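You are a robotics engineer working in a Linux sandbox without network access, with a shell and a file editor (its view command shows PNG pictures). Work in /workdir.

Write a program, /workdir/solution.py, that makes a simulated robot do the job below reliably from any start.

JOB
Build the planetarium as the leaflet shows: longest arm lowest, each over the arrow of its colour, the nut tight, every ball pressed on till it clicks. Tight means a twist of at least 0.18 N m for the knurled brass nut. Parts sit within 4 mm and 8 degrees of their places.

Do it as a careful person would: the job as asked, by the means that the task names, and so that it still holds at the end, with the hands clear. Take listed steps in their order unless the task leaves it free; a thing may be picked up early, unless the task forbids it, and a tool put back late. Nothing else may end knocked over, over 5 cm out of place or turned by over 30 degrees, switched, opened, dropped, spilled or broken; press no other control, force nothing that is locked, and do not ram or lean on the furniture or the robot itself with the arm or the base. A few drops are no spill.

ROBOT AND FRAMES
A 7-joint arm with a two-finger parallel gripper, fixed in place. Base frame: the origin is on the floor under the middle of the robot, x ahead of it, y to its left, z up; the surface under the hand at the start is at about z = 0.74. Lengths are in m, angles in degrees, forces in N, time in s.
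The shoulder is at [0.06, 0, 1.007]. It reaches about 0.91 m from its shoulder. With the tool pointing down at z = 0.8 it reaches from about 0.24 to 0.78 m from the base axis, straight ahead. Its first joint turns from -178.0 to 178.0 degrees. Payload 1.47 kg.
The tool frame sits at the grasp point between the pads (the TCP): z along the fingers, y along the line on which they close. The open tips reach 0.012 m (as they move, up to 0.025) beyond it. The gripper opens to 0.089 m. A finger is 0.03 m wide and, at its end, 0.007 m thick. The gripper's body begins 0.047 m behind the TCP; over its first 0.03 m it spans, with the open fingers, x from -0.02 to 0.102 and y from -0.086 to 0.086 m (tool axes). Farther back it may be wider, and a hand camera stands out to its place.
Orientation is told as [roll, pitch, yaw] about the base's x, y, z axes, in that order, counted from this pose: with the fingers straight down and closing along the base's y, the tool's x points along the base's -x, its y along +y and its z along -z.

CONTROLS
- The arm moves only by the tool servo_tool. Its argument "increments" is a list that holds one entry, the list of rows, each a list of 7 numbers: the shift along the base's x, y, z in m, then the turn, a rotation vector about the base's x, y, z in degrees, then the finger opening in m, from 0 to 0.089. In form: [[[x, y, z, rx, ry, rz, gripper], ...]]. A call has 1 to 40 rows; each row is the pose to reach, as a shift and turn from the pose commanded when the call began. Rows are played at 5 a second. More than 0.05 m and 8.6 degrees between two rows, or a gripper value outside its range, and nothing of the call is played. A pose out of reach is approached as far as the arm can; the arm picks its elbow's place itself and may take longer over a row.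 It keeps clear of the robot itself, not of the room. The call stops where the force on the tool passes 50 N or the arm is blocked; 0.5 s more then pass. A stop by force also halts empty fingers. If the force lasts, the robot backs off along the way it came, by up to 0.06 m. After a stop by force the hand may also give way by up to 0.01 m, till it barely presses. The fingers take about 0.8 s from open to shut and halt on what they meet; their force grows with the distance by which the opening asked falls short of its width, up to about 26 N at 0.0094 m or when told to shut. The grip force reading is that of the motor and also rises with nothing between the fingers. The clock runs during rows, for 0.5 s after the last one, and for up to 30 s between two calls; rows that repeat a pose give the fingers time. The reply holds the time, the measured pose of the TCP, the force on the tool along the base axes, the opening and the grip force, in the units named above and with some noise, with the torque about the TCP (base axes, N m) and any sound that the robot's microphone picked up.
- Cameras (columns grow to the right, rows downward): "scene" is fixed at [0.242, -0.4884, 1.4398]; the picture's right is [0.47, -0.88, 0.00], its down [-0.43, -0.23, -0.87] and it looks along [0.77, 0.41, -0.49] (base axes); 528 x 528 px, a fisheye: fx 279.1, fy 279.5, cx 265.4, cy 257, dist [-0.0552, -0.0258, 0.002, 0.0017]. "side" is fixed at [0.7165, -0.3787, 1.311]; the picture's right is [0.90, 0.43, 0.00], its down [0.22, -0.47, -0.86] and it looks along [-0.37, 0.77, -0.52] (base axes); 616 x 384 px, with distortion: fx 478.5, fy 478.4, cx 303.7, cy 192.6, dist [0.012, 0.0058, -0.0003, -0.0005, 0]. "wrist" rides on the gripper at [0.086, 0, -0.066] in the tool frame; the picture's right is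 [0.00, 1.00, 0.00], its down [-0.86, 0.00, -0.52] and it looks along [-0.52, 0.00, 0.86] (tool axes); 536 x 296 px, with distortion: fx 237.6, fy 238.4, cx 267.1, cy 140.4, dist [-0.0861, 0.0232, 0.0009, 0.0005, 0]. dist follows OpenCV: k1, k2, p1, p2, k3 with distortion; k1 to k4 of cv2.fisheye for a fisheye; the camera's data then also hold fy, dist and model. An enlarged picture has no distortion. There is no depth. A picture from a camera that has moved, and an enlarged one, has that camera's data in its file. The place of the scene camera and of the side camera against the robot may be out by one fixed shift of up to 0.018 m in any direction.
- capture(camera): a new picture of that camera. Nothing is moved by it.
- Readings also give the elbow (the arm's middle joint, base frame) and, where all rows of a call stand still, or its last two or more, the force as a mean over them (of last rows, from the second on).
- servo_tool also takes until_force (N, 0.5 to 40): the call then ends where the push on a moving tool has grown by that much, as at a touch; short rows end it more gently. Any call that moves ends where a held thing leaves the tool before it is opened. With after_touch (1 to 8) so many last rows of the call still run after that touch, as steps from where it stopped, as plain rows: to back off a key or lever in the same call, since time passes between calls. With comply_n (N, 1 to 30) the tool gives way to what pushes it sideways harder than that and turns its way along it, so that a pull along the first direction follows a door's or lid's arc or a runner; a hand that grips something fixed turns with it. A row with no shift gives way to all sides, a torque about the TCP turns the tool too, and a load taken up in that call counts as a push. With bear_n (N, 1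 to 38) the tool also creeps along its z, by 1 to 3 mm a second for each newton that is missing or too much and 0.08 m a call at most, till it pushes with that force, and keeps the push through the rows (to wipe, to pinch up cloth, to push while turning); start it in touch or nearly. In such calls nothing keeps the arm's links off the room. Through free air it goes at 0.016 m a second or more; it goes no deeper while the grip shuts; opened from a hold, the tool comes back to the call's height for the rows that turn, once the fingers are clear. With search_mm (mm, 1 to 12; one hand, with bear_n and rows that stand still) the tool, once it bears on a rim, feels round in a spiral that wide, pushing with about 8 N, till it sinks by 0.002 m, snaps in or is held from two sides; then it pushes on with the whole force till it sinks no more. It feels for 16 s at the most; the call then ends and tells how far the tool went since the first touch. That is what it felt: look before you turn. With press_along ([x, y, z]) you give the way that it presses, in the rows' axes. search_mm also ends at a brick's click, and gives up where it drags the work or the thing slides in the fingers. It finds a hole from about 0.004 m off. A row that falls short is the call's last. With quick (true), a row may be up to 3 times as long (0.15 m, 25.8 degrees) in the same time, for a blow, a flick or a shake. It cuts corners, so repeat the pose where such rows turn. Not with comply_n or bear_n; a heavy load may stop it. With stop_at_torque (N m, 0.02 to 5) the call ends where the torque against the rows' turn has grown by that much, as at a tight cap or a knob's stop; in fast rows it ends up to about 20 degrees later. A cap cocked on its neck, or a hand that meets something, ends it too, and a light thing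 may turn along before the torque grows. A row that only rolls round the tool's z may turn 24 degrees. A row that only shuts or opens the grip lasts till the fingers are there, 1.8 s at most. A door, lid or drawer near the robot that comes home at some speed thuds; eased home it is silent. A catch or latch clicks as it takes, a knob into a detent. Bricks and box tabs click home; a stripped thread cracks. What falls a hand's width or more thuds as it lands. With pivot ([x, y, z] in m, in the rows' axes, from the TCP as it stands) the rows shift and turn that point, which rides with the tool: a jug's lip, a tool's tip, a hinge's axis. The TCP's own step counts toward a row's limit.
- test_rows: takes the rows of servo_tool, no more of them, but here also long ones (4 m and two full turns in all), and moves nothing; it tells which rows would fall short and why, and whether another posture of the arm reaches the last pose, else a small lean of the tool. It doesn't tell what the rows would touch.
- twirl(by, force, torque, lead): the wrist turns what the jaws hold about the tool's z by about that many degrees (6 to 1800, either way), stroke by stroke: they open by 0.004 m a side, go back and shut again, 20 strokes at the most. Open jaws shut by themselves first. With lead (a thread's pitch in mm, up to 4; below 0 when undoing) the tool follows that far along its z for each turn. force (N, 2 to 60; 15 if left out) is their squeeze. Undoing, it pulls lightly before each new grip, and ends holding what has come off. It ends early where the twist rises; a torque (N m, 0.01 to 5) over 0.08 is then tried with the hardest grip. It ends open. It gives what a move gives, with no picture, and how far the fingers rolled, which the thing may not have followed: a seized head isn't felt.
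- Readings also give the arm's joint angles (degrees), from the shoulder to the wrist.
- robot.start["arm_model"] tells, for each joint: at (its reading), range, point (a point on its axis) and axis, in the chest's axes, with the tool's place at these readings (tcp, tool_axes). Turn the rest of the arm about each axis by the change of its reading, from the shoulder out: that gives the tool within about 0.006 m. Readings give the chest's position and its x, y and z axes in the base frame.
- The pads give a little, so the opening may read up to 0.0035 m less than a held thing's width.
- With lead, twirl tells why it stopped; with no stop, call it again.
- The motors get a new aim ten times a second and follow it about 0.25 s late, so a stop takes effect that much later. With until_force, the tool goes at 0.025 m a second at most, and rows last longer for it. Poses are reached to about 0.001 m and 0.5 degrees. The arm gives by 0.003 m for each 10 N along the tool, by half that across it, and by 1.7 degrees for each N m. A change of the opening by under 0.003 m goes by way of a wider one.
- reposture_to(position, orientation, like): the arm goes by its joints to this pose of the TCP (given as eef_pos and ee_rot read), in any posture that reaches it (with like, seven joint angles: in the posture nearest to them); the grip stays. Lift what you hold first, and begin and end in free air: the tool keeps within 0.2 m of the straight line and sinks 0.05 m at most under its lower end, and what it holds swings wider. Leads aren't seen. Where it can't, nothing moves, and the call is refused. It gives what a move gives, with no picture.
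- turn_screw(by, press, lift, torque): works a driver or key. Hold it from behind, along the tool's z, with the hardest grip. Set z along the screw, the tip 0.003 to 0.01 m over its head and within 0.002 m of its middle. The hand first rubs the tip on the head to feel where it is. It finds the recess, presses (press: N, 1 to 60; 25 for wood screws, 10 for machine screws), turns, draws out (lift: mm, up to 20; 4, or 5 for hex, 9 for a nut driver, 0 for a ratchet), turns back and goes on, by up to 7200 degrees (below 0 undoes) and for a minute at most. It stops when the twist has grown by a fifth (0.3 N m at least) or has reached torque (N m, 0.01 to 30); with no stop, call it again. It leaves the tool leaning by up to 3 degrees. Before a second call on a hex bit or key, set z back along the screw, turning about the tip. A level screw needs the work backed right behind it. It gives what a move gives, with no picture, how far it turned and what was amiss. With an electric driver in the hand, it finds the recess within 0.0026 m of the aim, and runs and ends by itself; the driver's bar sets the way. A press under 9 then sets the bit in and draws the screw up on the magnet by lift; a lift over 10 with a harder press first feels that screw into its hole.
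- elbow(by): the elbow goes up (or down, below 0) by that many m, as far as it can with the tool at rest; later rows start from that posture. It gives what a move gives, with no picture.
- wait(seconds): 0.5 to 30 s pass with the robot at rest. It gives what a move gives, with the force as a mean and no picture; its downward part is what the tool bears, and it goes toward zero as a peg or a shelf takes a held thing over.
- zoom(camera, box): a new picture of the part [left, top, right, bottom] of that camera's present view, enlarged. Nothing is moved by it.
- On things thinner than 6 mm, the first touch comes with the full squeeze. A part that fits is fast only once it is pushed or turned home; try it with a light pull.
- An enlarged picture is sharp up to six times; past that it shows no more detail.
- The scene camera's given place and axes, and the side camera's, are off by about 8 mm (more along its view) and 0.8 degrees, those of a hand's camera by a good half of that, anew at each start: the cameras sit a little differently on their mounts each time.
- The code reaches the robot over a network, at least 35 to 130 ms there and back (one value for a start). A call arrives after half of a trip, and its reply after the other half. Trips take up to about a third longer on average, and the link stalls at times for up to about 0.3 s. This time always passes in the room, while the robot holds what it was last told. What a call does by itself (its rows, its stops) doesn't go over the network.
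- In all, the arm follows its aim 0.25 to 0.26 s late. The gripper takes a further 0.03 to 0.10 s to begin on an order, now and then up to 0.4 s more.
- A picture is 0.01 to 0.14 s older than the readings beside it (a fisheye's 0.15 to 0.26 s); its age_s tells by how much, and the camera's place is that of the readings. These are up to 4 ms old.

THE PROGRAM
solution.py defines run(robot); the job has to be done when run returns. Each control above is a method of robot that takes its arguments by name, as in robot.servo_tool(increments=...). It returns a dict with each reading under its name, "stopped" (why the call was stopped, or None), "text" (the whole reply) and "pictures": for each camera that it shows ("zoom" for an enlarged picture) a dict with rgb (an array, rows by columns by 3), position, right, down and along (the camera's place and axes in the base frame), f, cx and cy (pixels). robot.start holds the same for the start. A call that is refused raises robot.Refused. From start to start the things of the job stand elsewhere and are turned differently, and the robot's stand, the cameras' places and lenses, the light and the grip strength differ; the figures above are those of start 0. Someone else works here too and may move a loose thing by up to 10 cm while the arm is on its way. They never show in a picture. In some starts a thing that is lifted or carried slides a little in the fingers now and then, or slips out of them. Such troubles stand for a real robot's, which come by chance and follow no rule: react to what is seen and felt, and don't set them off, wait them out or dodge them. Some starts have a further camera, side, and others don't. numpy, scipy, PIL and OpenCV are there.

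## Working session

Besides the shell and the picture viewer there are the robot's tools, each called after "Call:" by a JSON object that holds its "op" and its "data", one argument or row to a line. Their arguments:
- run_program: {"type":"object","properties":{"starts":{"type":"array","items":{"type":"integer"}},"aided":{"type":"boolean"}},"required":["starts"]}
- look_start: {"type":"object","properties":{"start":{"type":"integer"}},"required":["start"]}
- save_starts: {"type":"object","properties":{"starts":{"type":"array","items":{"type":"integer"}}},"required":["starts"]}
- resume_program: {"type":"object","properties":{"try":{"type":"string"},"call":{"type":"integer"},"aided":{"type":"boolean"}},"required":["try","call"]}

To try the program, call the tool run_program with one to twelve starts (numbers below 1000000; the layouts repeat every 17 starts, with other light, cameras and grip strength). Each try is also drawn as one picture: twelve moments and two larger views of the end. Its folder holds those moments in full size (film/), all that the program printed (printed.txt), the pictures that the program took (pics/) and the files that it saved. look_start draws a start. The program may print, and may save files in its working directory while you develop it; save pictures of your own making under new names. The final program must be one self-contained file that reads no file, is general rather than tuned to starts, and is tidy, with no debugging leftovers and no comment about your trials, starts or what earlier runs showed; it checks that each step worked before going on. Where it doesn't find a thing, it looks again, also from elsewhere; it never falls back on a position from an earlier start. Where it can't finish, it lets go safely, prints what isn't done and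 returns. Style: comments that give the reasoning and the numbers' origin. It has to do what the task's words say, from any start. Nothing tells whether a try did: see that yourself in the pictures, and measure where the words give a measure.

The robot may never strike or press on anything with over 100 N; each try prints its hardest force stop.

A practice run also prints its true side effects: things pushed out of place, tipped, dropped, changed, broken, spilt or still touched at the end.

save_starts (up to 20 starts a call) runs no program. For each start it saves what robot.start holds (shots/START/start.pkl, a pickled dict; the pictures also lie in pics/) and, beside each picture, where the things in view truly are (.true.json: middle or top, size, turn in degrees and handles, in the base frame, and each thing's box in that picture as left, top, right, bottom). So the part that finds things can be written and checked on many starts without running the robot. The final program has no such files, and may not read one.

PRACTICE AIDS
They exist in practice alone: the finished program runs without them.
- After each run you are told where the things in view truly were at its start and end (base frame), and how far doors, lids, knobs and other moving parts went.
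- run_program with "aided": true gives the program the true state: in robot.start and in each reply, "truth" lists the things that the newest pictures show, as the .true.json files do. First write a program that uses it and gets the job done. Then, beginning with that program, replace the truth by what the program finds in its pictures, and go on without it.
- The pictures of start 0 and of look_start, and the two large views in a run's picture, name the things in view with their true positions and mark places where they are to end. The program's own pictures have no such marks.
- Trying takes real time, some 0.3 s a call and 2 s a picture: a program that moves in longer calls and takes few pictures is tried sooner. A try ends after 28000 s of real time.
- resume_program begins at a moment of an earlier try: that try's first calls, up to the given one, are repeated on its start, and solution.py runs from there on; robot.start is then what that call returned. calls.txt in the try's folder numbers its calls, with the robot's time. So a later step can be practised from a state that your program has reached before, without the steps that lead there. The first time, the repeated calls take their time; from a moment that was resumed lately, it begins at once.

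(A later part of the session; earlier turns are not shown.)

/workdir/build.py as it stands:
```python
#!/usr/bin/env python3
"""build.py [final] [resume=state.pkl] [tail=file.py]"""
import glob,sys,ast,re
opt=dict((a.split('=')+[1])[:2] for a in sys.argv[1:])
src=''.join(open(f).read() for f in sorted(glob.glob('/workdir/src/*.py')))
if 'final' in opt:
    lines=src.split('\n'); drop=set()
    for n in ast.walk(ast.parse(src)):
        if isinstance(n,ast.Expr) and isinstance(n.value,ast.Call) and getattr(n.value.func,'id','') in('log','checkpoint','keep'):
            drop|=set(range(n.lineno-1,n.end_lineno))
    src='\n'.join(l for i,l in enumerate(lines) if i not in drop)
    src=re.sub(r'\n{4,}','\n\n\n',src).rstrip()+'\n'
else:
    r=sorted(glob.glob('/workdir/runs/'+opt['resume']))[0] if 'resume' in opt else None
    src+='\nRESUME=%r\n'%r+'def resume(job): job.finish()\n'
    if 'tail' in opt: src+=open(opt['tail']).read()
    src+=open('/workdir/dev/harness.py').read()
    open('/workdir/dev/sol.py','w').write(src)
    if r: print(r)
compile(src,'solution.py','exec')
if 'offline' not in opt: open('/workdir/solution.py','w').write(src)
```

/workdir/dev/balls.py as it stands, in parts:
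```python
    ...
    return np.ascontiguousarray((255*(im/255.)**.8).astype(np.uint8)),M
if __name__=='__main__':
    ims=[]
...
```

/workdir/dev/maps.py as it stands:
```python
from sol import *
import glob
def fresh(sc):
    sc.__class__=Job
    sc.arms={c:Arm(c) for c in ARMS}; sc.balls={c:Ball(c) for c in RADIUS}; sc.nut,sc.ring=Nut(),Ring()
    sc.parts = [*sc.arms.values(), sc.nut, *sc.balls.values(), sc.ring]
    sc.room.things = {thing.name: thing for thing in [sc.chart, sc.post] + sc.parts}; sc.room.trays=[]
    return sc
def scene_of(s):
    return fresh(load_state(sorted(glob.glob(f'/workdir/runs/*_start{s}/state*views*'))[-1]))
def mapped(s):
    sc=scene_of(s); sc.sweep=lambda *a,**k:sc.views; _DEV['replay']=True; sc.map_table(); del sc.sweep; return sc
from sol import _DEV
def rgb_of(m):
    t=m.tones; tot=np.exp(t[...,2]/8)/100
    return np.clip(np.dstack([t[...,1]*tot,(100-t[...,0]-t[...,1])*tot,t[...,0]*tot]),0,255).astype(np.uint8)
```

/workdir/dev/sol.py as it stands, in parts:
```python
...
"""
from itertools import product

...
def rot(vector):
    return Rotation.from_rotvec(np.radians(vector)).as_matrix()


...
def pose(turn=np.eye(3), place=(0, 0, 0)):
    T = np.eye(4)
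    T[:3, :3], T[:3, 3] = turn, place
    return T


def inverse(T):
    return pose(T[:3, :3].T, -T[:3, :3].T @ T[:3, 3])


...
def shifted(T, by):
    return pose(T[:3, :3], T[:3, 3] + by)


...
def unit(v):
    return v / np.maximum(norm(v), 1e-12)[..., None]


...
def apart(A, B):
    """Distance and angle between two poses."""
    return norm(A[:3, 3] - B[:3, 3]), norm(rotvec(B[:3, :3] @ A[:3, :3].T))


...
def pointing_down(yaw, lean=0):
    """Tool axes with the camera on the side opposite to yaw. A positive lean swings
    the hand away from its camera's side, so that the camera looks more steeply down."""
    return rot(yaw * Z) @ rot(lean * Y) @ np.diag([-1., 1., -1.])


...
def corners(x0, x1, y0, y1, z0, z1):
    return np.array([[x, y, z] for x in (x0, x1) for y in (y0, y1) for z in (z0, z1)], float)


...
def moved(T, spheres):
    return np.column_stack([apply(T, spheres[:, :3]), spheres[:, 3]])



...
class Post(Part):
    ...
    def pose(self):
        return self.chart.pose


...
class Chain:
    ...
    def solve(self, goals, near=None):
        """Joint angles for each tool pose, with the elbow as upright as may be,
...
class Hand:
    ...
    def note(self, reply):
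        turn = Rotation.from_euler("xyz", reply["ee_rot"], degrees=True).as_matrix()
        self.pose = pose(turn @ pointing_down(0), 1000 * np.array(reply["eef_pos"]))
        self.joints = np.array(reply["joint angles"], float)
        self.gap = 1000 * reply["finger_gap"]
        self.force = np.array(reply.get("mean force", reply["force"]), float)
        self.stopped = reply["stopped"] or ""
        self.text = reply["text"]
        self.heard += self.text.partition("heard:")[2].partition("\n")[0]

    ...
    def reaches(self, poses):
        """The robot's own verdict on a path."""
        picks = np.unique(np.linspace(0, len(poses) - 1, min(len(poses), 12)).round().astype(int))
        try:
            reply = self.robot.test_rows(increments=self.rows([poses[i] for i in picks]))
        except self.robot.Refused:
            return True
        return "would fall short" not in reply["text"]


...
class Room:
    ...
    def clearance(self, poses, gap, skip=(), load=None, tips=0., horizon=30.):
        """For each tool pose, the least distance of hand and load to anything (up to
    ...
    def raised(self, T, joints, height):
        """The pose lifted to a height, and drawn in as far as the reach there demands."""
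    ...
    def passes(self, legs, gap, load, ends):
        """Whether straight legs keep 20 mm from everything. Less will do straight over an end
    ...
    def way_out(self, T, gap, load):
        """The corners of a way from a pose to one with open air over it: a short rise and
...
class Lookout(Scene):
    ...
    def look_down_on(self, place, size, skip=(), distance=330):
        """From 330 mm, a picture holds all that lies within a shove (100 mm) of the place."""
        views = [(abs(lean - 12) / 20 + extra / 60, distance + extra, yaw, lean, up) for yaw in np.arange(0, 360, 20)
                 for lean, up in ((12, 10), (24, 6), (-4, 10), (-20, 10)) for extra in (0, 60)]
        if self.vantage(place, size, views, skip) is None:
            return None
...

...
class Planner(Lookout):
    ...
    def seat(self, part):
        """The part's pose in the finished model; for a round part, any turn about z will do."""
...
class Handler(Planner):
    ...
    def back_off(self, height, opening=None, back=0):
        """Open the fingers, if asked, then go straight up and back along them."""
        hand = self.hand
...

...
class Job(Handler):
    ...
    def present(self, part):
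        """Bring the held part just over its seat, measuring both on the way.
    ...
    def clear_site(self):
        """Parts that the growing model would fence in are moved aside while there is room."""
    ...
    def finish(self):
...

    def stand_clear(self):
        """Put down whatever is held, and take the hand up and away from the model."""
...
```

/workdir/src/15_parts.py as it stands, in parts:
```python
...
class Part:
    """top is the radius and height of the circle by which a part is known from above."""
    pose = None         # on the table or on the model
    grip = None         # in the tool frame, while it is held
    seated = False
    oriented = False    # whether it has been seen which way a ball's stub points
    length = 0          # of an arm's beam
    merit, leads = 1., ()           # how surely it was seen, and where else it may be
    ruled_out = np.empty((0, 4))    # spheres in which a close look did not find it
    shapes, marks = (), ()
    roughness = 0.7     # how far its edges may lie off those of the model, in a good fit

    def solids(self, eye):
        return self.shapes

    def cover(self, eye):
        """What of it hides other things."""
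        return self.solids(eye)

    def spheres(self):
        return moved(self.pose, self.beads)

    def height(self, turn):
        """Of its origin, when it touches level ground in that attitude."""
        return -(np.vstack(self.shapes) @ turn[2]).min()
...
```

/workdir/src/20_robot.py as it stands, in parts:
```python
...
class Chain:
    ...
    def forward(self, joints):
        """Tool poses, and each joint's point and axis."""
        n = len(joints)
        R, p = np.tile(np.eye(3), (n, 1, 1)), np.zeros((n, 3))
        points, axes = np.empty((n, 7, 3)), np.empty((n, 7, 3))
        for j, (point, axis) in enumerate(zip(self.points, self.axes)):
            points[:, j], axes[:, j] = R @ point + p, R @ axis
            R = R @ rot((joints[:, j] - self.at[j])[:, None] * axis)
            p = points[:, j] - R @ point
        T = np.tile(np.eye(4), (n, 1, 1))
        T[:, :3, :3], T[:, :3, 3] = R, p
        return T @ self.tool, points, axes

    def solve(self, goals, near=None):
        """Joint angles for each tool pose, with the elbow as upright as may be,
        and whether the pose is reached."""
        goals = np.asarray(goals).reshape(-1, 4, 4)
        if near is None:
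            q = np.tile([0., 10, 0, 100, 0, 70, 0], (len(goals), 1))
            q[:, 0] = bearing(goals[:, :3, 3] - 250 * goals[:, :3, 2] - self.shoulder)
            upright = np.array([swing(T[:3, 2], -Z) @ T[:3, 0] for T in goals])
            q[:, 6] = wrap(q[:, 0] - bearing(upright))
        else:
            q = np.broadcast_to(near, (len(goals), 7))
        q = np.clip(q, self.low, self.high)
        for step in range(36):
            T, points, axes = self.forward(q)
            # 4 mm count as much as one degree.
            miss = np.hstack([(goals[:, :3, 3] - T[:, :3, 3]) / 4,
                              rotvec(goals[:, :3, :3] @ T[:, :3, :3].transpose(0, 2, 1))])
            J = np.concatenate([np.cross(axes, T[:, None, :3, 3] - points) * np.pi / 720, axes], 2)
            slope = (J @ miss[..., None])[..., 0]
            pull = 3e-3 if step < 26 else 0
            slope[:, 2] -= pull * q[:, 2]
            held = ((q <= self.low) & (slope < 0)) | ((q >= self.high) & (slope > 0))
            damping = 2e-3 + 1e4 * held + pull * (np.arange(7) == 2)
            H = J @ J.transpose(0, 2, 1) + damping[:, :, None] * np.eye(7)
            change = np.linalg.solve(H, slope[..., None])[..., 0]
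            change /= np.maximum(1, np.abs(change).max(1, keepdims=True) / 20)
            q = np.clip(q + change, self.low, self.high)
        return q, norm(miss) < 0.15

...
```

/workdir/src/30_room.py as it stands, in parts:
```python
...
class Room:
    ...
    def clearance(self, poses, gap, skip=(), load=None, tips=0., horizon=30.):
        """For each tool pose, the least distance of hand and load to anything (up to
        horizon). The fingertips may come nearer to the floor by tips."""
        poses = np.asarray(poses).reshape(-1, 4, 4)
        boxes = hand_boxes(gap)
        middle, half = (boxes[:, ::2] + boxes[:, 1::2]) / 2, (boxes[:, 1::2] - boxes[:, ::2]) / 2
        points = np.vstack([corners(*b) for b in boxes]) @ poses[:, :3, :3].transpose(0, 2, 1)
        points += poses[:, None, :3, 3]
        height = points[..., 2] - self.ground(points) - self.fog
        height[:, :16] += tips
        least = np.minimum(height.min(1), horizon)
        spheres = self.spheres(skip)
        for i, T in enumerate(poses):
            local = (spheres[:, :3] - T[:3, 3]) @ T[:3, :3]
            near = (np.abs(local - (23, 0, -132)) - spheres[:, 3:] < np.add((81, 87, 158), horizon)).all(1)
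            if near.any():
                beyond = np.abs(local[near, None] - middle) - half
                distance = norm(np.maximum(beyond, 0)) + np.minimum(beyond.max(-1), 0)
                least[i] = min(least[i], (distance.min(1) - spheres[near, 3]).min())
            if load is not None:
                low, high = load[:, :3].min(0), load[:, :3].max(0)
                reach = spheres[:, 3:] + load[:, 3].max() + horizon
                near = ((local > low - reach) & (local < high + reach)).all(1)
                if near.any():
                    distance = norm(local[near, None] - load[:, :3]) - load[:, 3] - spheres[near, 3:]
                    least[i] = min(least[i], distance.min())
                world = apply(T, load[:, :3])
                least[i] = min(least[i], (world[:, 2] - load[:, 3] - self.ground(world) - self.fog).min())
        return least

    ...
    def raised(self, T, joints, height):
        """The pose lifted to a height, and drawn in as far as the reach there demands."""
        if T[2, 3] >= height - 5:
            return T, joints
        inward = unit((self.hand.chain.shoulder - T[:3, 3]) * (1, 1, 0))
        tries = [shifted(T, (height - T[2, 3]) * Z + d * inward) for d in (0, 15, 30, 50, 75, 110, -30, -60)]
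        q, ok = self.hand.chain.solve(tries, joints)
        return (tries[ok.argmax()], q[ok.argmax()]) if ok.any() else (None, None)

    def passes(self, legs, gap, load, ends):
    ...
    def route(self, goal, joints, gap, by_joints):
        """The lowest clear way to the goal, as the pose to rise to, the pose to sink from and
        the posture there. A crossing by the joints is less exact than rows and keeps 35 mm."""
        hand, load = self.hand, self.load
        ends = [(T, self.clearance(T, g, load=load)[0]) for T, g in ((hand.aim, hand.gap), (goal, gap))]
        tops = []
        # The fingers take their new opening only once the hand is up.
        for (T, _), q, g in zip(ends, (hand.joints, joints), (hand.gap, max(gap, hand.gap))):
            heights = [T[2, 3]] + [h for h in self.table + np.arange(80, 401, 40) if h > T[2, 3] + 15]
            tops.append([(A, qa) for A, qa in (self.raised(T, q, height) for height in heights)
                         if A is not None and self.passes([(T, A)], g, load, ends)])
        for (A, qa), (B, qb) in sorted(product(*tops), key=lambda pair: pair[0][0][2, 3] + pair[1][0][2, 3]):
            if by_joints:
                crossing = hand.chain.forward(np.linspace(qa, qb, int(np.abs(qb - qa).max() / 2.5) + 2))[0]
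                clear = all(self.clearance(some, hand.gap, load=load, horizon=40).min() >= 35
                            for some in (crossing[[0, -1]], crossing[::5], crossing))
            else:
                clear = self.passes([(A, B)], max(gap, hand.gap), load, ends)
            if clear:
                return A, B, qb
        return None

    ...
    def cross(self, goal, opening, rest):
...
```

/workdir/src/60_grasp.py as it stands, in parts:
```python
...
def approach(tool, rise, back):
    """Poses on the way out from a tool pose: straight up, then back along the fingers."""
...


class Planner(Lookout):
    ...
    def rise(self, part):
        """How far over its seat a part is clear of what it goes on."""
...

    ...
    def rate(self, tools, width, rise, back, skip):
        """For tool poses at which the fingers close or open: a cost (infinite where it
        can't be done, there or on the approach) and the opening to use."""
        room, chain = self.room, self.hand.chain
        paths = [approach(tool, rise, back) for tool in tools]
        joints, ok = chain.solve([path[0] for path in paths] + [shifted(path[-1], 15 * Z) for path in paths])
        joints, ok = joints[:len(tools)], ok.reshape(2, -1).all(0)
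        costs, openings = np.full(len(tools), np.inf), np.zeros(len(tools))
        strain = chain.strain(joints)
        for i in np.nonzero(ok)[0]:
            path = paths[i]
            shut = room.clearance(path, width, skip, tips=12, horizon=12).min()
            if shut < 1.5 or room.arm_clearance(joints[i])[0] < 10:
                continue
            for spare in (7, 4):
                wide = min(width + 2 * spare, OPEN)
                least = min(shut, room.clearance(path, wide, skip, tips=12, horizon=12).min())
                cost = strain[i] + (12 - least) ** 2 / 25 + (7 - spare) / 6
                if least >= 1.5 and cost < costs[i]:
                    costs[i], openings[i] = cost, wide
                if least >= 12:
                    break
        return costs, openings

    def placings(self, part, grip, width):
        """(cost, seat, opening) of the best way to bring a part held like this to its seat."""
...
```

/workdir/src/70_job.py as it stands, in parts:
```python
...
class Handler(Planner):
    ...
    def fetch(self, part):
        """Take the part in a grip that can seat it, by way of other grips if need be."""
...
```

Call:
{"op": "run_program", "data": {
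  "starts": [49,60,81,45,44,36]
}}

```text
start 49: the program ran to its end; ended at 0 s after 1 calls; force stops 0; side effects: none; picture: runs/021_start49/film.png
truly, at the start (base frame, m): star chart base middle [0.526, 0.038, 0.809], turned -89.0 degrees; blue planet arm middle [0.361, 0.066, 0.793], turned -117.0 degrees; teal planet arm middle [0.413, 0.289, 0.793], turned 137.0 degrees; yellow planet arm middle [0.675, 0.246, 0.781], turned 97.0 degrees; flat planet ring middle [0.509, -0.305, 0.758], turned -90.0 degrees; orange planet arm middle [0.544, 0.175, 0.775], turned -170.0 degrees; red planet arm middle [0.695, 0.459, 0.769], turned -34.0 degrees; green planet arm middle [0.547, 0.431, 0.771], turned 177.0 degrees; white planet arm middle [0.36, 0.428, 0.763], turned -59.0 degrees; brown planet arm middle [0.405, 0.589, 0.751], turned 56.0 degrees; blue planet middle [0.465, -0.044, 0.751], turned -5.0 degrees; teal planet middle [0.319, -0.375, 0.754], turned -133.0 degrees; yellow planet middle [0.657, -0.036, 0.757], turned 89.0 degrees; orange planet middle [0.561, -0.098, 0.76], turned 98.0 degrees; red planet middle [0.348, -0.157, 0.754], turned 154.0 degrees; green planet middle [0.519, -0.406, 0.75], turned 13.0 degrees
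truly, at the end (base frame, m): star chart base middle [0.526, 0.038, 0.809], turned -89.0 degrees; blue planet arm middle [0.361, 0.066, 0.793], turned -117.0 degrees; teal planet arm middle [0.413, 0.289, 0.793], turned 137.0 degrees; yellow planet arm middle [0.675, 0.246, 0.781], turned 97.0 degrees; flat planet ring middle [0.509, -0.305, 0.758], turned -90.0 degrees; orange planet arm middle [0.544, 0.175, 0.775], turned -170.0 degrees; red planet arm middle [0.695, 0.459, 0.769], turned -34.0 degrees; green planet arm middle [0.547, 0.431, 0.771], turned 177.0 degrees; white planet arm middle [0.36, 0.428, 0.763], turned -59.0 degrees; brown planet arm middle [0.405, 0.589, 0.751], turned 56.0 degrees; blue planet middle [0.465, -0.044, 0.751], turned -5.0 degrees; teal planet middle [0.319, -0.375, 0.754], turned -133.0 degrees; yellow planet middle [0.657, -0.036, 0.757], turned 89.0 degrees; orange planet middle [0.561, -0.098, 0.76], turned 98.0 degrees; red planet middle [0.348, -0.157, 0.754], turned 154.0 degrees; green planet middle [0.519, -0.406, 0.75], turned 13.0 degrees
if any(self.room.travel(camera.viewpoint(middle, distance, yaw, k * lean, up, side * right), rest=3)
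           ~~~~~~~~~~~~~~~~^^^^^^^^^^^^^^^^^^^^^^^^^^^^^^^^^^^^^^^^^^^^^^^^^^^^^^^^^^^^^^^^^^^^^^^^^^^^^
  File "solution.py", line 685, in travel
    return (all(hand.line(T, 10, until_force=8) for T in out or []) and self.cross(stops[0], opening, rest)
                                                                        ~~~~~~~~~~^^^^^^^^^^^^^^^^^^^^^^^^^
  File "solution.py", line 708, in cross
    over = paced(A, B, step) + [B] * (B[2, 3] > goal[2, 3] + 5)
                               ~~~~^~~~~~~~~~~~~~~~~~~~~~~~~~~~
TypeError: can't multiply sequence by non-int of type 'numpy.bool'

start 60: the program ran to its end; ended at 0 s after 1 calls; force stops 0; side effects: none; picture: runs/021_start60/film.png
truly, at the start (base frame, m): star chart base middle [0.58, 0.057, 0.809], turned 2.0 degrees; blue planet arm middle [0.403, 0.262, 0.799], turned 90.0 degrees; teal planet arm middle [0.645, 0.323, 0.787], turned 72.0 degrees; yellow planet arm middle [0.539, 0.247, 0.787], turned 90.0 degrees; flat planet ring middle [0.459, -0.355, 0.758], turned -90.0 degrees; orange planet arm middle [0.416, -0.003, 0.775], turned -103.0 degrees; red planet arm middle [0.331, 0.329, 0.775], turned 76.0 degrees; green planet arm middle [0.421, 0.531, 0.765], turned -126.0 degrees; white planet arm middle [0.307, 0.522, 0.757], turned -114.0 degrees; brown planet arm middle [0.339, 0.222, 0.757], turned -41.0 degrees; blue planet middle [0.601, -0.096, 0.754], turned -26.0 degrees; teal planet middle [0.363, -0.484, 0.752], turned 25.0 degrees; yellow planet middle [0.355, -0.146, 0.757], turned -148.0 degrees; orange planet middle [0.375, -0.315, 0.766], turned 156.0 degrees; red planet middle [0.255, -0.156, 0.75], turned 10.0 degrees; green planet middle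 [0.428, -0.138, 0.752], turned 178.0 degrees
truly, at the end (base frame, m): star chart base middle [0.58, 0.057, 0.809], turned 2.0 degrees; blue planet arm middle [0.403, 0.262, 0.799], turned 90.0 degrees; teal planet arm middle [0.645, 0.323, 0.787], turned 72.0 degrees; yellow planet arm middle [0.539, 0.247, 0.787], turned 90.0 degrees; flat planet ring middle [0.459, -0.355, 0.758], turned -90.0 degrees; orange planet arm middle [0.416, -0.003, 0.775], turned -103.0 degrees; red planet arm middle [0.331, 0.329, 0.775], turned 76.0 degrees; green planet arm middle [0.421, 0.531, 0.765], turned -126.0 degrees; white planet arm middle [0.307, 0.522, 0.757], turned -114.0 degrees; brown planet arm middle [0.339, 0.222, 0.757], turned -41.0 degrees; blue planet middle [0.601, -0.096, 0.754], turned -26.0 degrees; teal planet middle [0.363, -0.484, 0.752], turned 25.0 degrees; yellow planet middle [0.355, -0.146, 0.757], turned -148.0 degrees; orange planet middle [0.375, -0.315, 0.766], turned 156.0 degrees; red planet middle [0.255, -0.156, 0.75], turned 10.0 degrees; green planet middle [0.428, -0.138, 0.752], turned 178.0 degrees
  ~~~~~~~~~~~~~~~^^
  File "solution.py", line 1265, in find_chart
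    if turn is None or self.room.travel(self.overhead(first + turn)):
                       ~~~~~~~~~~~~~~~~^^^^^^^^^^^^^^^^^^^^^^^^^^^^^
  File "solution.py", line 685, in travel
    return (all(hand.line(T, 10, until_force=8) for T in out or []) and self.cross(stops[0], opening, rest)
                                                                        ~~~~~~~~~~^^^^^^^^^^^^^^^^^^^^^^^^^
  File "solution.py", line 708, in cross
    over = paced(A, B, step) + [B] * (B[2, 3] > goal[2, 3] + 5)
                               ~~~~^~~~~~~~~~~~~~~~~~~~~~~~~~~~
TypeError: can't multiply sequence by non-int of type 'numpy.bool'

start 81: the program ran to its end; ended at 0 s after 1 calls; force stops 0; side effects: none; picture: runs/021_start81/film.png
truly, at the start (base frame, m): star chart base middle [0.643, 0.136, 0.809], turned 88.0 degrees; blue planet arm middle [0.503, 0.412, 0.799], turned 90.0 degrees; teal planet arm middle [0.435, 0.404, 0.793], turned 90.0 degrees; yellow planet arm middle [0.633, 0.274, 0.781], turned -3.0 degrees; flat planet ring middle [0.559, -0.205, 0.758], turned -90.0 degrees; orange planet arm middle [0.59, 0.438, 0.781], turned -121.0 degrees; red planet arm middle [0.533, 0.543, 0.775], turned 164.0 degrees; green planet arm middle [0.754, 0.495, 0.765], turned -167.0 degrees; white planet arm middle [0.473, 0.631, 0.757], turned 30.0 degrees; brown planet arm middle [0.599, 0.674, 0.751], turned -25.0 degrees; blue planet middle [0.574, 0.011, 0.754], turned 4.0 degrees; teal planet middle [0.409, 0.078, 0.754], turned 161.0 degrees; yellow planet middle [0.471, 0.058, 0.757], turned 65.0 degrees; orange planet middle [0.353, -0.247, 0.76], turned -40.0 degrees; red planet middle [0.392, -0.082, 0.756], turned -173.0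 degrees; green planet middle [0.47, 0.234, 0.752], turned -59.0 degrees
truly, at the end (base frame, m): star chart base middle [0.643, 0.136, 0.809], turned 88.0 degrees; blue planet arm middle [0.503, 0.412, 0.799], turned 90.0 degrees; teal planet arm middle [0.435, 0.404, 0.793], turned 90.0 degrees; yellow planet arm middle [0.633, 0.274, 0.781], turned -3.0 degrees; flat planet ring middle [0.559, -0.205, 0.758], turned -90.0 degrees; orange planet arm middle [0.59, 0.438, 0.781], turned -121.0 degrees; red planet arm middle [0.533, 0.543, 0.775], turned 164.0 degrees; green planet arm middle [0.754, 0.495, 0.765], turned -167.0 degrees; white planet arm middle [0.473, 0.631, 0.757], turned 30.0 degrees; brown planet arm middle [0.599, 0.674, 0.751], turned -25.0 degrees; blue planet middle [0.574, 0.011, 0.754], turned 4.0 degrees; teal planet middle [0.409, 0.078, 0.754], turned 161.0 degrees; yellow planet middle [0.471, 0.058, 0.757], turned 65.0 degrees; orange planet middle [0.353, -0.247, 0.76], turned -40.0 degrees; red planet middle [0.392, -0.082, 0.756], turned -173.0 degrees; green planet middle [0.47, 0.234, 0.752], turned -59.0 degrees
if any(self.room.travel(camera.viewpoint(middle, distance, yaw, k * lean, up, side * right), rest=3)
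           ~~~~~~~~~~~~~~~~^^^^^^^^^^^^^^^^^^^^^^^^^^^^^^^^^^^^^^^^^^^^^^^^^^^^^^^^^^^^^^^^^^^^^^^^^^^^^
  File "solution.py", line 685, in travel
    return (all(hand.line(T, 10, until_force=8) for T in out or []) and self.cross(stops[0], opening, rest)
                                                                        ~~~~~~~~~~^^^^^^^^^^^^^^^^^^^^^^^^^
  File "solution.py", line 708, in cross
    over = paced(A, B, step) + [B] * (B[2, 3] > goal[2, 3] + 5)
                               ~~~~^~~~~~~~~~~~~~~~~~~~~~~~~~~~
TypeError: can't multiply sequence by non-int of type 'numpy.bool'

start 45: the program ran to its end; ended at 0 s after 1 calls; force stops 0; side effects: none; picture: runs/021_start45/film.png
truly, at the start (base frame, m): star chart base middle [0.534, -0.095, 0.809], turned -120.0 degrees; blue planet arm middle [0.447, 0.168, 0.799], turned -56.0 degrees; teal planet arm middle [0.634, 0.153, 0.787], turned 100.0 degrees; yellow planet arm middle [0.55, 0.137, 0.787], turned 90.0 degrees; flat planet ring middle [0.457, -0.468, 0.758], turned -90.0 degrees; orange planet arm middle [0.278, -0.037, 0.775], turned 100.0 degrees; red planet arm middle [0.247, 0.218, 0.769], turned -96.0 degrees; green planet arm middle [0.592, 0.323, 0.765], turned 123.0 degrees; white planet arm middle [0.419, 0.299, 0.763], turned 10.0 degrees; brown planet arm middle [0.511, 0.418, 0.751], turned 33.0 degrees; blue planet middle [0.535, -0.541, 0.754], turned -177.0 degrees; teal planet middle [0.333, -0.48, 0.76], turned -160.0 degrees; yellow planet middle [0.266, -0.201, 0.757], turned 1.0 degrees; orange planet middle [0.315, -0.554, 0.76], turned 175.0 degrees; red planet middle [0.604, -0.404, 0.75], turned -32.0 degrees; green planet middle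 [0.247, -0.499, 0.752], turned 174.0 degrees
truly, at the end (base frame, m): star chart base middle [0.534, -0.095, 0.809], turned -120.0 degrees; blue planet arm middle [0.447, 0.168, 0.799], turned -56.0 degrees; teal planet arm middle [0.634, 0.153, 0.787], turned 100.0 degrees; yellow planet arm middle [0.55, 0.137, 0.787], turned 90.0 degrees; flat planet ring middle [0.457, -0.468, 0.758], turned -90.0 degrees; orange planet arm middle [0.278, -0.037, 0.775], turned 100.0 degrees; red planet arm middle [0.247, 0.218, 0.769], turned -96.0 degrees; green planet arm middle [0.592, 0.323, 0.765], turned 123.0 degrees; white planet arm middle [0.419, 0.299, 0.763], turned 10.0 degrees; brown planet arm middle [0.511, 0.418, 0.751], turned 33.0 degrees; blue planet middle [0.535, -0.541, 0.754], turned -177.0 degrees; teal planet middle [0.333, -0.48, 0.76], turned -160.0 degrees; yellow planet middle [0.266, -0.201, 0.757], turned 1.0 degrees; orange planet middle [0.315, -0.554, 0.76], turned 175.0 degrees; red planet middle [0.604, -0.404, 0.75], turned -32.0 degrees; green planet middle [0.247, -0.499, 0.752], turned 174.0 degrees
  ~~~~~~~~~~~~~~~^^
  File "solution.py", line 1265, in find_chart
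    if turn is None or self.room.travel(self.overhead(first + turn)):
                       ~~~~~~~~~~~~~~~~^^^^^^^^^^^^^^^^^^^^^^^^^^^^^
  File "solution.py", line 685, in travel
    return (all(hand.line(T, 10, until_force=8) for T in out or []) and self.cross(stops[0], opening, rest)
                                                                        ~~~~~~~~~~^^^^^^^^^^^^^^^^^^^^^^^^^
  File "solution.py", line 708, in cross
    over = paced(A, B, step) + [B] * (B[2, 3] > goal[2, 3] + 5)
                               ~~~~^~~~~~~~~~~~~~~~~~~~~~~~~~~~
TypeError: can't multiply sequence by non-int of type 'numpy.bool'

start 44: the program ran to its end; ended at 0 s after 1 calls; force stops 0; side effects: none; picture: runs/021_start44/film.png
truly, at the start (base frame, m): star chart base middle [0.407, 0.406, 0.809], turned -45.0 degrees; blue planet arm middle [0.021, 0.478, 0.793], turned -53.0 degrees; teal planet arm middle [0.258, 0.33, 0.787], turned -42.0 degrees; yellow planet arm middle [0.406, 0.615, 0.781], turned -47.0 degrees; flat planet ring middle [0.646, 0.144, 0.758], turned -45.0 degrees; orange planet arm middle [0.289, 0.483, 0.775], turned 37.0 degrees; red planet arm middle [0.126, 0.682, 0.775], turned -93.0 degrees; green planet arm middle [0.314, 0.774, 0.765], turned -179.0 degrees; white planet arm middle [0.189, 0.527, 0.763], turned -77.0 degrees; brown planet arm middle [0.075, 0.532, 0.757], turned 180.0 degrees; blue planet middle [0.692, 0.079, 0.754], turned -8.0 degrees; teal planet middle [0.402, 0.216, 0.754], turned -100.0 degrees; yellow planet middle [0.599, 0.262, 0.761], turned 30.0 degrees; orange planet middle [0.501, 0.217, 0.766], turned 71.0 degrees; red planet middle [0.363, 0.283, 0.75], turned -125.0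 degrees; green planet middle [0.755, 0.145, 0.752], turned -65.0 degrees
truly, at the end (base frame, m): star chart base middle [0.407, 0.406, 0.809], turned -45.0 degrees; blue planet arm middle [0.021, 0.478, 0.793], turned -53.0 degrees; teal planet arm middle [0.258, 0.33, 0.787], turned -42.0 degrees; yellow planet arm middle [0.406, 0.615, 0.781], turned -47.0 degrees; flat planet ring middle [0.646, 0.144, 0.758], turned -45.0 degrees; orange planet arm middle [0.289, 0.483, 0.775], turned 37.0 degrees; red planet arm middle [0.126, 0.682, 0.775], turned -93.0 degrees; green planet arm middle [0.314, 0.774, 0.765], turned -179.0 degrees; white planet arm middle [0.189, 0.527, 0.763], turned -77.0 degrees; brown planet arm middle [0.075, 0.532, 0.757], turned 180.0 degrees; blue planet middle [0.692, 0.079, 0.754], turned -8.0 degrees; teal planet middle [0.402, 0.216, 0.754], turned -100.0 degrees; yellow planet middle [0.599, 0.262, 0.761], turned 30.0 degrees; orange planet middle [0.501, 0.217, 0.766], turned 71.0 degrees; red planet middle [0.363, 0.283, 0.75], turned -125.0 degrees; green planet middle [0.755, 0.145, 0.752], turned -65.0 degrees
if any(self.room.travel(camera.viewpoint(middle, distance, yaw, k * lean, up, side * right), rest=3)
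           ~~~~~~~~~~~~~~~~^^^^^^^^^^^^^^^^^^^^^^^^^^^^^^^^^^^^^^^^^^^^^^^^^^^^^^^^^^^^^^^^^^^^^^^^^^^^^
  File "solution.py", line 685, in travel
    return (all(hand.line(T, 10, until_force=8) for T in out or []) and self.cross(stops[0], opening, rest)
                                                                        ~~~~~~~~~~^^^^^^^^^^^^^^^^^^^^^^^^^
  File "solution.py", line 708, in cross
    over = paced(A, B, step) + [B] * (B[2, 3] > goal[2, 3] + 5)
                               ~~~~^~~~~~~~~~~~~~~~~~~~~~~~~~~~
TypeError: can't multiply sequence by non-int of type 'numpy.bool'

start 36: the program ran to its end; ended at 0 s after 1 calls; force stops 0; side effects: none; picture: runs/021_start36/film.png
truly, at the start (base frame, m): star chart base middle [0.632, -0.011, 0.809], turned -90.0 degrees; blue planet arm middle [0.649, 0.113, 0.793], turned -1.0 degrees; teal planet arm middle [0.471, 0.129, 0.787], turned -170.0 degrees; yellow planet arm middle [0.745, 0.286, 0.781], turned 101.0 degrees; flat planet ring middle [0.609, -0.355, 0.758], turned -90.0 degrees; orange planet arm middle [0.464, 0.03, 0.775], turned 156.0 degrees; red planet arm middle [0.649, 0.523, 0.769], turned 12.0 degrees; green planet arm middle [0.66, 0.387, 0.771], turned -91.0 degrees; white planet arm middle [0.454, 0.536, 0.757], turned -77.0 degrees; brown planet arm middle [0.609, 0.234, 0.757], turned -65.0 degrees; blue planet middle [0.45, -0.263, 0.76], turned 158.0 degrees; teal planet middle [0.404, -0.114, 0.754], turned -125.0 degrees; yellow planet middle [0.514, -0.198, 0.763], turned 149.0 degrees; orange planet middle [0.459, -0.435, 0.759], turned -26.0 degrees; red planet middle [0.587, -0.264, 0.756], turned 152.0 degrees; green planet middle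 [0.562, -0.133, 0.752], turned 178.0 degrees
truly, at the end (base frame, m): star chart base middle [0.632, -0.011, 0.809], turned -90.0 degrees; blue planet arm middle [0.649, 0.113, 0.793], turned -1.0 degrees; teal planet arm middle [0.471, 0.129, 0.787], turned -170.0 degrees; yellow planet arm middle [0.745, 0.286, 0.781], turned 101.0 degrees; flat planet ring middle [0.609, -0.355, 0.758], turned -90.0 degrees; orange planet arm middle [0.464, 0.03, 0.775], turned 156.0 degrees; red planet arm middle [0.649, 0.523, 0.769], turned 12.0 degrees; green planet arm middle [0.66, 0.387, 0.771], turned -91.0 degrees; white planet arm middle [0.454, 0.536, 0.757], turned -77.0 degrees; brown planet arm middle [0.609, 0.234, 0.757], turned -65.0 degrees; blue planet middle [0.45, -0.263, 0.76], turned 158.0 degrees; teal planet middle [0.404, -0.114, 0.754], turned -125.0 degrees; yellow planet middle [0.514, -0.198, 0.763], turned 149.0 degrees; orange planet middle [0.459, -0.435, 0.759], turned -26.0 degrees; red planet middle [0.587, -0.264, 0.756], turned 152.0 degrees; green planet middle [0.562, -0.133, 0.752], turned 178.0 degrees
if any(self.room.travel(camera.viewpoint(middle, distance, yaw, k * lean, up, side * right), rest=3)
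           ~~~~~~~~~~~~~~~~^^^^^^^^^^^^^^^^^^^^^^^^^^^^^^^^^^^^^^^^^^^^^^^^^^^^^^^^^^^^^^^^^^^^^^^^^^^^^
  File "solution.py", line 685, in travel
    return (all(hand.line(T, 10, until_force=8) for T in out or []) and self.cross(stops[0], opening, rest)
                                                                        ~~~~~~~~~~^^^^^^^^^^^^^^^^^^^^^^^^^
  File "solution.py", line 708, in cross
    over = paced(A, B, step) + [B] * (B[2, 3] > goal[2, 3] + 5)
                               ~~~~^~~~~~~~~~~~~~~~~~~~~~~~~~~~
TypeError: can't multiply sequence by non-int of type 'numpy.bool'
```

```bash
cd /workdir && sed -i 's/\[B\] \* (B\[2, 3\] > goal\[2, 3\] + 5)/[B] * int(B[2, 3] > goal[2, 3] + 5)/' src/30_room.py && grep -n '\] \* (' src/*.py; rm -rf runs/021_*; python3 build.py && cd dev && cat > fake.py <<'E'
"""Kinematic stand-in: the whole job with perfect sight, to test planning and routing."""
from maps import *
import sol,sys,time,traceback
from scipy.spatial.transform import Rotation
class Fake:
    class Refused(Exception): pass
    def __init__(s,job): s.j=job; s.T=job.hand.pose.copy(); s.q=job.hand.joints.copy(); s.gap=job.hand.gap; s.t=0; s.carry=[]; s.width=0
    def reply(s,text=''):
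        ee=Rotation.from_matrix(s.T[:3,:3]@pointing_down(0)).as_euler('xyz',degrees=True)
        return {'ee_rot':ee,'eef_pos':s.T[:3,3]/1000,'joint angles':s.q,'finger_gap':s.gap/1000,'force':[0,0,0],'stopped':None,'text':text+' heard: snap'}
    def step(s,T,q):
        ch=s.j.hand.chain; lo,hi=ch.low.copy(),ch.high.copy(); ch.low=lo-9; ch.high=hi+9
        r=ch.solve(T,q); ch.low,ch.high=lo,hi; return r[0][0],r[1][0]
    def poses(s,inc): 
        A=s.j.hand.aim
        return [pose(rot(np.array(r[3:6]))@A[:3,:3],A[:3,3]+1000*np.array(r[:3])) for r in inc[0]]
    def test_rows(s,increments):
        q=s.q
        for T in s.poses(increments):
            q,ok=s.step(T,q)
            if not ok: return {'text':'would fall short'}
        return {'text':''}
    def servo_tool(s,increments,**k):
        P=s.poses(increments); prev=s.j.hand.aim
        assert len(P)<=40
        for T in P:
            d,a=apart(prev,T); assert d<50 and a<8.6,(d,a); prev=T
            s.t+=.2
            if s.j.room.load is not None: s.carry.append((T[2,3]-s.j.room.table))
        for T in P[::-4][::-1]:
            s.q,ok=s.step(T,s.q)
        if not ok: print('   OUT OF REACH',T[:3,3])
        s.T=T; s.gap=max(1000*increments[0][-1][6],s.width); s.t+=.5
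        return s.reply()
    def reposture_to(s,position,orientation,like):
        s.T=pose(Rotation.from_euler('xyz',orientation,degrees=True).as_matrix()@pointing_down(0),1000*np.array(position)); s.q=np.array(like); s.t+=3
        if s.j.room.load is not None: s.carry+= [s.T[2,3]-s.j.room.table]*15
        return s.reply()
    def wait(s,seconds): return s.reply()
    def twirl(s,**k): r=s.reply(); r['stopped']='torque'; return r
class Blind(Job):
    def find(self,part):
        if self.look_down_on(part.pose[:3,3],part.top[0],[part.name]) is None: print('   NO VIEW',part.name)
        return []
    def picture(self,*a): return 1
    def confirm(self,*a): return True
    def take(self,part,grasp,views):
        self.hand.robot.width=grasp.width; super().take(part,grasp,views); self.hand.robot.width=grasp.width
    def unhold(self,part):
        super().unhold(part); self.hand.robot.width=0
        if not isinstance(part,Nut): part.pose=shifted(part.pose,3*Z)
    def measure_grip(self,part): return True
    def measure_model(self,part): return True
    def measure_chart(self,*a): return True
    def check(self,part): part.pose,part.seated=self.seat(part),True; return True
    def screw(self,nut):
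        self.present(nut); self.unhold(nut); self.back_off(40,44); self.check(nut)
def blind(s):
    j=mapped(s); j.__class__=Blind; j.hand.robot=Fake(j); j.camera.frame=lambda *a:1
    return j
if __name__=='__main__':
    for s in map(int,sys.argv[1:]):
        sol.log=lambda *a:None
        j=blind(s); t0=time.time(); plans=[]
        def lg(*a):
            if a[0]=='plan' and not a[2]: plans.append(a[1])
            if str(a[0]).startswith(('no ','TROUBLE','  ways')): print('  ',*a)
        sol.log=lg; print('==',s,flush=True)
        try:
            j.clear_site(); j.finish(); j.stand_clear()
        except Exception: print(traceback.format_exc()[-600:])
        c=np.array(j.hand.robot.carry)
        print('  regrasps',plans,'sim %.0f real %.0f carry %.0fs, height pct'%(j.hand.robot.t,time.time()-t0,len(c)/5),np.percentile(c,[25,50,75,95]),flush=True)
E
(timeout 570 python3 fake.py 32 43 > /tmp/p1.txt 2>&1 & timeout 570 python3 fake.py 64 27 > /tmp/p2.txt 2>&1; wait; cat /tmp/p1.txt /tmp/p2.txt)
```

```text
src/15_parts.py:192:        return [self.marks[0] * (1.06, 1, 1)]
src/30_room.py:63:        links = points[:, 3, None] * (1 - share) + points[:, 5, None] * share
src/40_camera.py:75:            p = loop[side] * (1 - share) + np.roll(loop, -1, 0)[side] * share
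src/40_camera.py:76:            n = unit(sides[side])[:, ::-1] * (1, -1)
src/40_camera.py:93:        across = normals[:, None, ::-1] * (1, -1)
src/40_camera.py:247:        strength = edge_strength(gradients, pixels, unit(tangent)[..., ::-1] * (1, -1), 0.17 / zoom)
src/50_survey.py:196:            level &= ~plan.region(apply(tray.pose, tray.marks[0] * (*(1 + 35 / tray.half), 1)))
src/50_survey.py:197:            level |= plan.region(apply(tray.pose, tray.marks[0] * (*(1 - 40 / tray.half), 1)))
src/50_survey.py:230:            ground |= plan.region(apply(tray.pose, tray.marks[0] * (1.03, 1.03, 1)))
src/55_look.py:94:        sweeps = [(None, {})] * (part.pose is not None) + [(self.whole_table(), {})] + [
== 32
  regrasps ['blue arm'] sim 640 real 344 carry 224s, height pct [106.32 170.89 216.21 280.  ]
== 43
== 64
   no way to [691.77 134.48 937.27]
brown planet: the hand did not get there
   TROUBLE brown planet the hand did not get there
   no way to [691.77 134.48 937.27]
brown planet: the hand did not get there
   TROUBLE brown planet the hand did not get there
   no way to [691.77 134.48 937.27]
brown planet: the hand did not get there
   TROUBLE brown planet the hand did not get there
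   no way to [691.61 134.48 936.37]
brown planet: the hand did not get there
   TROUBLE brown planet the hand did not get there
   no way to [691.61 134.48 936.37]
brown planet: the hand did not get there
   TROUBLE brown planet the hand did not get there
   no way to [691.61 134.48 936.37]
brown planet: the hand did not get there
   TROUBLE brown planet the hand did not get there
   no way to [691.61 134.48 936.37]
brown planet: the hand did not get there
   TROUBLE brown planet the hand did not get there
   no way to [691.61 134.48 936.37]
brown planet: the hand did not get there
   TROUBLE brown planet the hand did not get there
   no way to [691.61 134.48 936.37]
brown planet: the hand did not get there
   TROUBLE brown planet the hand did not get there
Traceback (most recent call last):
  File "/workdir/dev/fake.py", line 70, in <module>
    j.clear_site(); j.finish(); j.stand_clear()
                    ~~~~~~~~^^
  File "/workdir/dev/sol.py", line 2235, in finish
    self.fit_on(part)
    ~~~~~~~~~~~^^^^^^
  File "/workdir/dev/sol.py", line 2217, in fit_on
    raise Trouble(f"the {part.name} could not be fitted")
sol.Trouble: the brown planet could not be fitted

  regrasps ['blue arm', 'blue arm', 'brown arm'] sim 485 real 360 carry 166s, height pct [ 78.48 162.24 202.33 320.  ]
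== 27
      ~~~~~~~~~~~~~~^^^^^^^^^^^^
  File "/workdir/dev/sol.py", line 492, in reposture
    self.note(self.robot.reposture_to(position=(T[:3, 3] / 1000).tolist(),
    ~~~~~~~~~^^^^^^^^^^^^^^^^^^^^^^^^^^^^^^^^^^^^^^^^^^^^^^^^^^^^^^^^^^^^^
                                      orientation=angles.tolist(), like=like.tolist()))
                                      ^^^^^^^^^^^^^^^^^^^^^^^^^^^^^^^^^^^^^^^^^^^^^^^^^
  File "/workdir/dev/sol.py", line 450, in note
    self.heard += self.text.partition("heard:")[2].partition("\n")[0]
    ^^^^^^^^^^
AttributeError: 'Hand' object has no attribute 'heard'

Traceback (most recent call last):
  File "/workdir/dev/fake.py", line 73, in <module>
    print('  regrasps',plans,'sim %.0f real %.0f carry %.0fs, height pct'%(j.hand.robot.t,time.time()-t0,len(c)/5),np.percentile(c,[25,50,75,95]),flush=True)
                                                                                                                   ~~~~~~~~~~~~~^^^^^^^^^^^^^^^^^
IndexError: index -1 is out of bounds for axis 0 with size 0
```

```bash
cd /workdir/dev && sed -i 's/j=mapped(s); j.__class__=Blind;/j=mapped(s); j.hand.heard=""; j.__class__=Blind;/' fake.py && cat > t4.py <<'E'
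from fake import *
sol.log=lambda *a:None
j=blind(64)
p=j.balls['brown']
for q in j.parts[:j.parts.index(p)]: q.pose=j.seat(q); q.seated=True
import cProfile,pstats
pr=cProfile.Profile(); pr.enable()
j.fetch(p)
pr.disable(); pstats.Stats(pr).sort_stats('cumtime').print_stats(18)
room=j.room; hand=j.hand
cost, seat, opening = j.placings(p, p.grip, j.width)
planned=seat@inverse(p.grip); hover=approach(planned,j.rise(p)+4,24)[-1]
print(cost,hover,hand.aim)
q,ok=hand.chain.solve(hover); print(q,ok,hand.joints)
print('clear',room.clearance(hover,hand.gap,load=room.load),room.way_out(hover,hand.gap,room.load))
ends=[(T, room.clearance(T, hand.gap, load=room.load)[0]) for T in (hand.aim,hover)]
for h in 740+np.arange(200,420,20):
    A,qa=room.raised(hover,q[0],h)
    print(h,None if A is None else (A[:3,3],room.passes([(hover,A)],hand.gap,room.load,ends),room.clearance(A,hand.gap,load=room.load,horizon=50)))
E
python3 t4.py
```

```text
         2423298 function calls (2423290 primitive calls) in 12.184 seconds

   Ordered by: cumulative time
   List reduced from 288 to 18 due to restriction <18>

   ncalls  tottime  percall  cumtime  percall filename:lineno(function)
        1    0.000    0.000   12.184   12.184 /workdir/dev/sol.py:2022(fetch)
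       27    0.032    0.001    8.043    0.298 /workdir/dev/sol.py:1766(rate)
     1686    1.817    0.001    5.645    0.003 /workdir/dev/sol.py:566(clearance)
       69    0.724    0.010    5.106    0.074 /workdir/dev/sol.py:393(solve)
        1    0.011    0.011    4.923    4.923 /workdir/dev/sol.py:1815(picks)
        1    0.005    0.005    4.854    4.854 /workdir/dev/sol.py:1846(plan)
       26    0.016    0.001    4.774    0.184 /workdir/dev/sol.py:1790(placings)
     2792    1.248    0.000    1.956    0.001 /workdir/dev/sol.py:380(forward)
        2    0.000    0.000    1.901    0.951 /workdir/dev/sol.py:673(travel)
     2045    0.116    0.000    1.860    0.001 /workdir/dev/sol.py:553(spheres)
        2    0.000    0.000    1.858    0.929 /workdir/dev/sol.py:688(cross)
    53491    0.054    0.000    1.585    0.000 /workdir/dev/sol.py:179(spheres)
    53659    0.232    0.000    1.539    0.000 /workdir/dev/sol.py:128(moved)
        1    0.000    0.000    1.312    1.312 /workdir/dev/fake.py:47(take)
        1    0.000    0.000    1.312    1.312 /workdir/dev/sol.py:1960(take)
        2    0.001    0.000    1.200    0.600 /workdir/dev/sol.py:651(route)
    74179    1.194    0.000    1.194    0.000 {method 'reduce' of 'numpy.ufunc' objects}
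        1    0.000    0.000    1.095    1.095 /workdir/dev/fake.py:42(find)


3.574493188770302 [[  0.98  -0.    -0.17 691.77]
 [ -0.    -1.    -0.   134.48]
 [ -0.17   0.    -0.98 937.27]
 [  0.     0.     0.     1.  ]] [[   0.85    0.5    -0.15  473.94]
 [   0.49   -0.87   -0.09 -216.26]
 [  -0.17    0.     -0.98  816.73]
 [   0.      0.      0.      1.  ]]
[[11.25 53.11  0.   41.06  1.95 95.64 11.28]] [ True] [-24.49  16.05   0.   122.46 -10.99  47.87 -46.65]
clear [5.29] []
940 (array([691.77, 134.48, 937.27]), True, array([5.29]))
960 (array([691.77, 134.48, 960.  ]), True, array([12.03]))
980 (array([677.1 , 131.35, 980.  ]), False, array([19.44]))
1000 (array([ 677.1 ,  131.35, 1000.  ]), False, array([36.13]))
1020 (array([ 662.43,  128.23, 1020.  ]), False, array([50.]))
1040 (array([ 642.87,  124.07, 1040.  ]), False, array([50.]))
1060 (array([ 642.87,  124.07, 1060.  ]), False, array([50.]))
1080 (array([ 618.41,  118.86, 1080.  ]), False, array([50.]))
1100 (array([ 618.41,  118.86, 1100.  ]), False, array([50.]))
1120 (array([ 584.18,  111.58, 1120.  ]), False, array([50.]))
1140 (array([ 584.18,  111.58, 1140.  ]), False, array([50.]))
```

```bash
cd /workdir && cat > dev/ed.py <<'E'
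def sub(f,a,b,n=1):
    f='/workdir/src/'+f; s=open(f).read(); assert s.count(a)>=1,(f,a); open(f,'w').write(s.replace(a,b,n))
E
cd dev && python3 - <<'E'
from ed import sub
sub('15_parts.py','''    def spheres(self):
        return moved(self.pose, self.beads)
''','''    def spheres(self):
        if self.placed[0] is not self.pose:
            self.placed = self.pose, moved(self.pose, self.beads)
        return self.placed[1]
''')
sub('15_parts.py','''    shapes, marks = (), ()
''','''    shapes, marks = (), ()
    placed = None, None             # the last pose for which the beads were placed, and the result
''')
sub('20_robot.py','''        for j, (point, axis) in enumerate(zip(self.points, self.axes)):
            points[:, j], axes[:, j] = R @ point + p, R @ axis
            R = R @ rot((joints[:, j] - self.at[j])[:, None] * axis)
''','''        turns = rot(((joints - self.at)[..., None] * self.axes).reshape(-1, 3)).reshape(n, 7, 3, 3)
        for j, (point, axis) in enumerate(zip(self.points, self.axes)):
            points[:, j], axes[:, j] = R @ point + p, R @ axis
            R = R @ turns[:, j]
''')
sub('20_robot.py','''        for step in range(36):''','''        for step in range(24):''')
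sub('20_robot.py','''3e-3 if step < 26 else 0''','''3e-3 if step < 17 else 0''')
sub('30_room.py','''        points = np.vstack([corners(*b) for b in boxes]) @ poses[:, :3, :3].transpose(0, 2, 1)
''','''        points = (middle[:, None] + half[:, None] * corners(-1, 1, -1, 1, -1, 1)).reshape(-1, 3) @ poses[:, :3, :3].transpose(0, 2, 1)
''')
sub('30_room.py','''        """The pose lifted to a height, and drawn in as far as the reach there demands."""
        if T[2, 3] >= height - 5:
            return T, joints
        inward = unit((self.hand.chain.shoulder - T[:3, 3]) * (1, 1, 0))
        tries = [shifted(T, (height - T[2, 3]) * Z + d * inward) for d in (0, 15, 30, 50, 75, 110, -30, -60)]
        q, ok = self.hand.chain.solve(tries, joints)
        return (tries[ok.argmax()], q[ok.argmax()]) if ok.any() else (None, None)
''','''        """Reachable poses over a pose, with their postures. Where the reach demands it,
        they are drawn in or point more outward."""
        if T[2, 3] >= height - 5:
            return [(T, joints)]
        inward = unit((self.hand.chain.shoulder - T[:3, 3]) * (1, 1, 0))
        tries = [pose(rot(lean * np.cross(Z, inward)) @ T[:3, :3], T[:3, 3] + (height - T[2, 3]) * Z + d * inward) for d, lean in (
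            (0, 0), (15, 0), (0, 8), (30, 0), (0, 16), (50, 0), (25, 16), (75, 0), (110, 0), (-30, 0), (-60, 0))]
        return [(A, q) for A, q, ok in zip(tries, *self.hand.chain.solve(tries, joints)) if ok][:3]
''')
sub('30_room.py','''            tops.append([(A, qa) for A, qa in (self.raised(T, q, height) for height in heights)
                         if A is not None and self.passes([(T, A)], g, load, ends)])
''','''            clear = [(top for top in self.raised(T, q, height) if self.passes([(T, top[0])], g, load, ends)) for height in heights]
            tops.append([top for choices in clear for top in islice(choices, 1)])
''')
sub('00_head.py','from itertools import product','from itertools import islice, product')
sub('60_grasp.py','''        joints, ok = chain.solve([path[0] for path in paths] + [shifted(path[-1], 15 * Z) for path in paths])
        joints, ok = joints[:len(tools)], ok.reshape(2, -1).all(0)
        costs, openings = np.full(len(tools), np.inf), np.zeros(len(tools))
        strain = chain.strain(joints)
''','''        joints, ok = chain.solve([path[0] for path in paths])
        over, ok_over = chain.solve([shifted(path[-1], 15 * Z) for path in paths], joints)
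        ok &= ok_over
        costs, openings = np.full(len(tools), np.inf), np.zeros(len(tools))
        strain = np.maximum(chain.strain(joints), chain.strain(over))
''')
E
cd .. && python3 build.py && cd dev && sed -i 's/^    A,qa=room.raised.*/    r=room.raised(hover,q[0],h); A=r[0][0] if r else None/' t4.py && python3 t4.py | cut -c1-150 | head -50
cat > t5.py <<'E'
from fake import *
import types
sol.log=lambda *a:None
j=blind(64); ch=j.hand.chain
rng=np.random.default_rng(0)
q=rng.uniform([-60,-20,-20,30,-60,10,-160],[60,70,20,150,60,100,160],(3000,7)); T=ch.forward(q)[0]; T=T[(T[:,2,2]<-0.6)&(T[:,2,3]>740)]
print(len(T),ch.solve(T)[1].mean())
E
python3 t5.py
```

```text
1298 0.9992295839753467Traceback (most recent call last):
  File "<stdin>", line 47, in <module>
  File "/workdir/dev/ed.py", line 2, in sub
    f='/workdir/src/'+f; s=open(f).read(); assert s.count(a)>=1,(f,a); open(f,'w').write(s.replace(a,b,n))
                                                  ^^^^^^^^^^^^^
AssertionError: ('/workdir/src/00_head.py', 'from itertools import product')
Traceback (most recent call last):
  File "/workdir/dev/t4.py", line 8, in <module>
    j.fetch(p)
    ~~~~~~~^^^
  File "/workdir/dev/sol.py", line 2030, in fetch
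    views = self.find(part)
  File "/workdir/dev/fake.py", line 43, in find
    if self.look_down_on(part.pose[:3,3],part.top[0],[part.name]) is None: print('   NO VIEW',part.name)
       ~~~~~~~~~~~~~~~~~^^^^^^^^^^^^^^^^^^^^^^^^^^^^^^^^^^^^^^^^^
  File "/workdir/dev/sol.py", line 1520, in look_down_on
    if self.vantage(place, size, views, skip) is None:
       ~~~~~~~~~~~~^^^^^^^^^^^^^^^^^^^^^^^^^^
  File "/workdir/dev/sol.py", line 1509, in vantage
    if room.travel(poses[i], OPEN):
       ~~~~~~~~~~~^^^^^^^^^^^^^^^^
  File "/workdir/dev/sol.py", line 690, in travel
    return (all(hand.line(T, 10, until_force=8) for T in out or []) and self.cross(stops[0], opening, rest)
                                                                        ~~~~~~~~~~^^^^^^^^^^^^^^^^^^^^^^^^^
  File "/workdir/dev/sol.py", line 707, in cross
    way = self.route(goal, joints[0], opening or hand.gap, by_joints)
  File "/workdir/dev/sol.py", line 666, in route
    tops.append([top for choices in clear for top in islice(choices, 1)])
                                                     ^^^^^^
NameError: name 'islice' is not defined. Did you mean: 'slice'?
```

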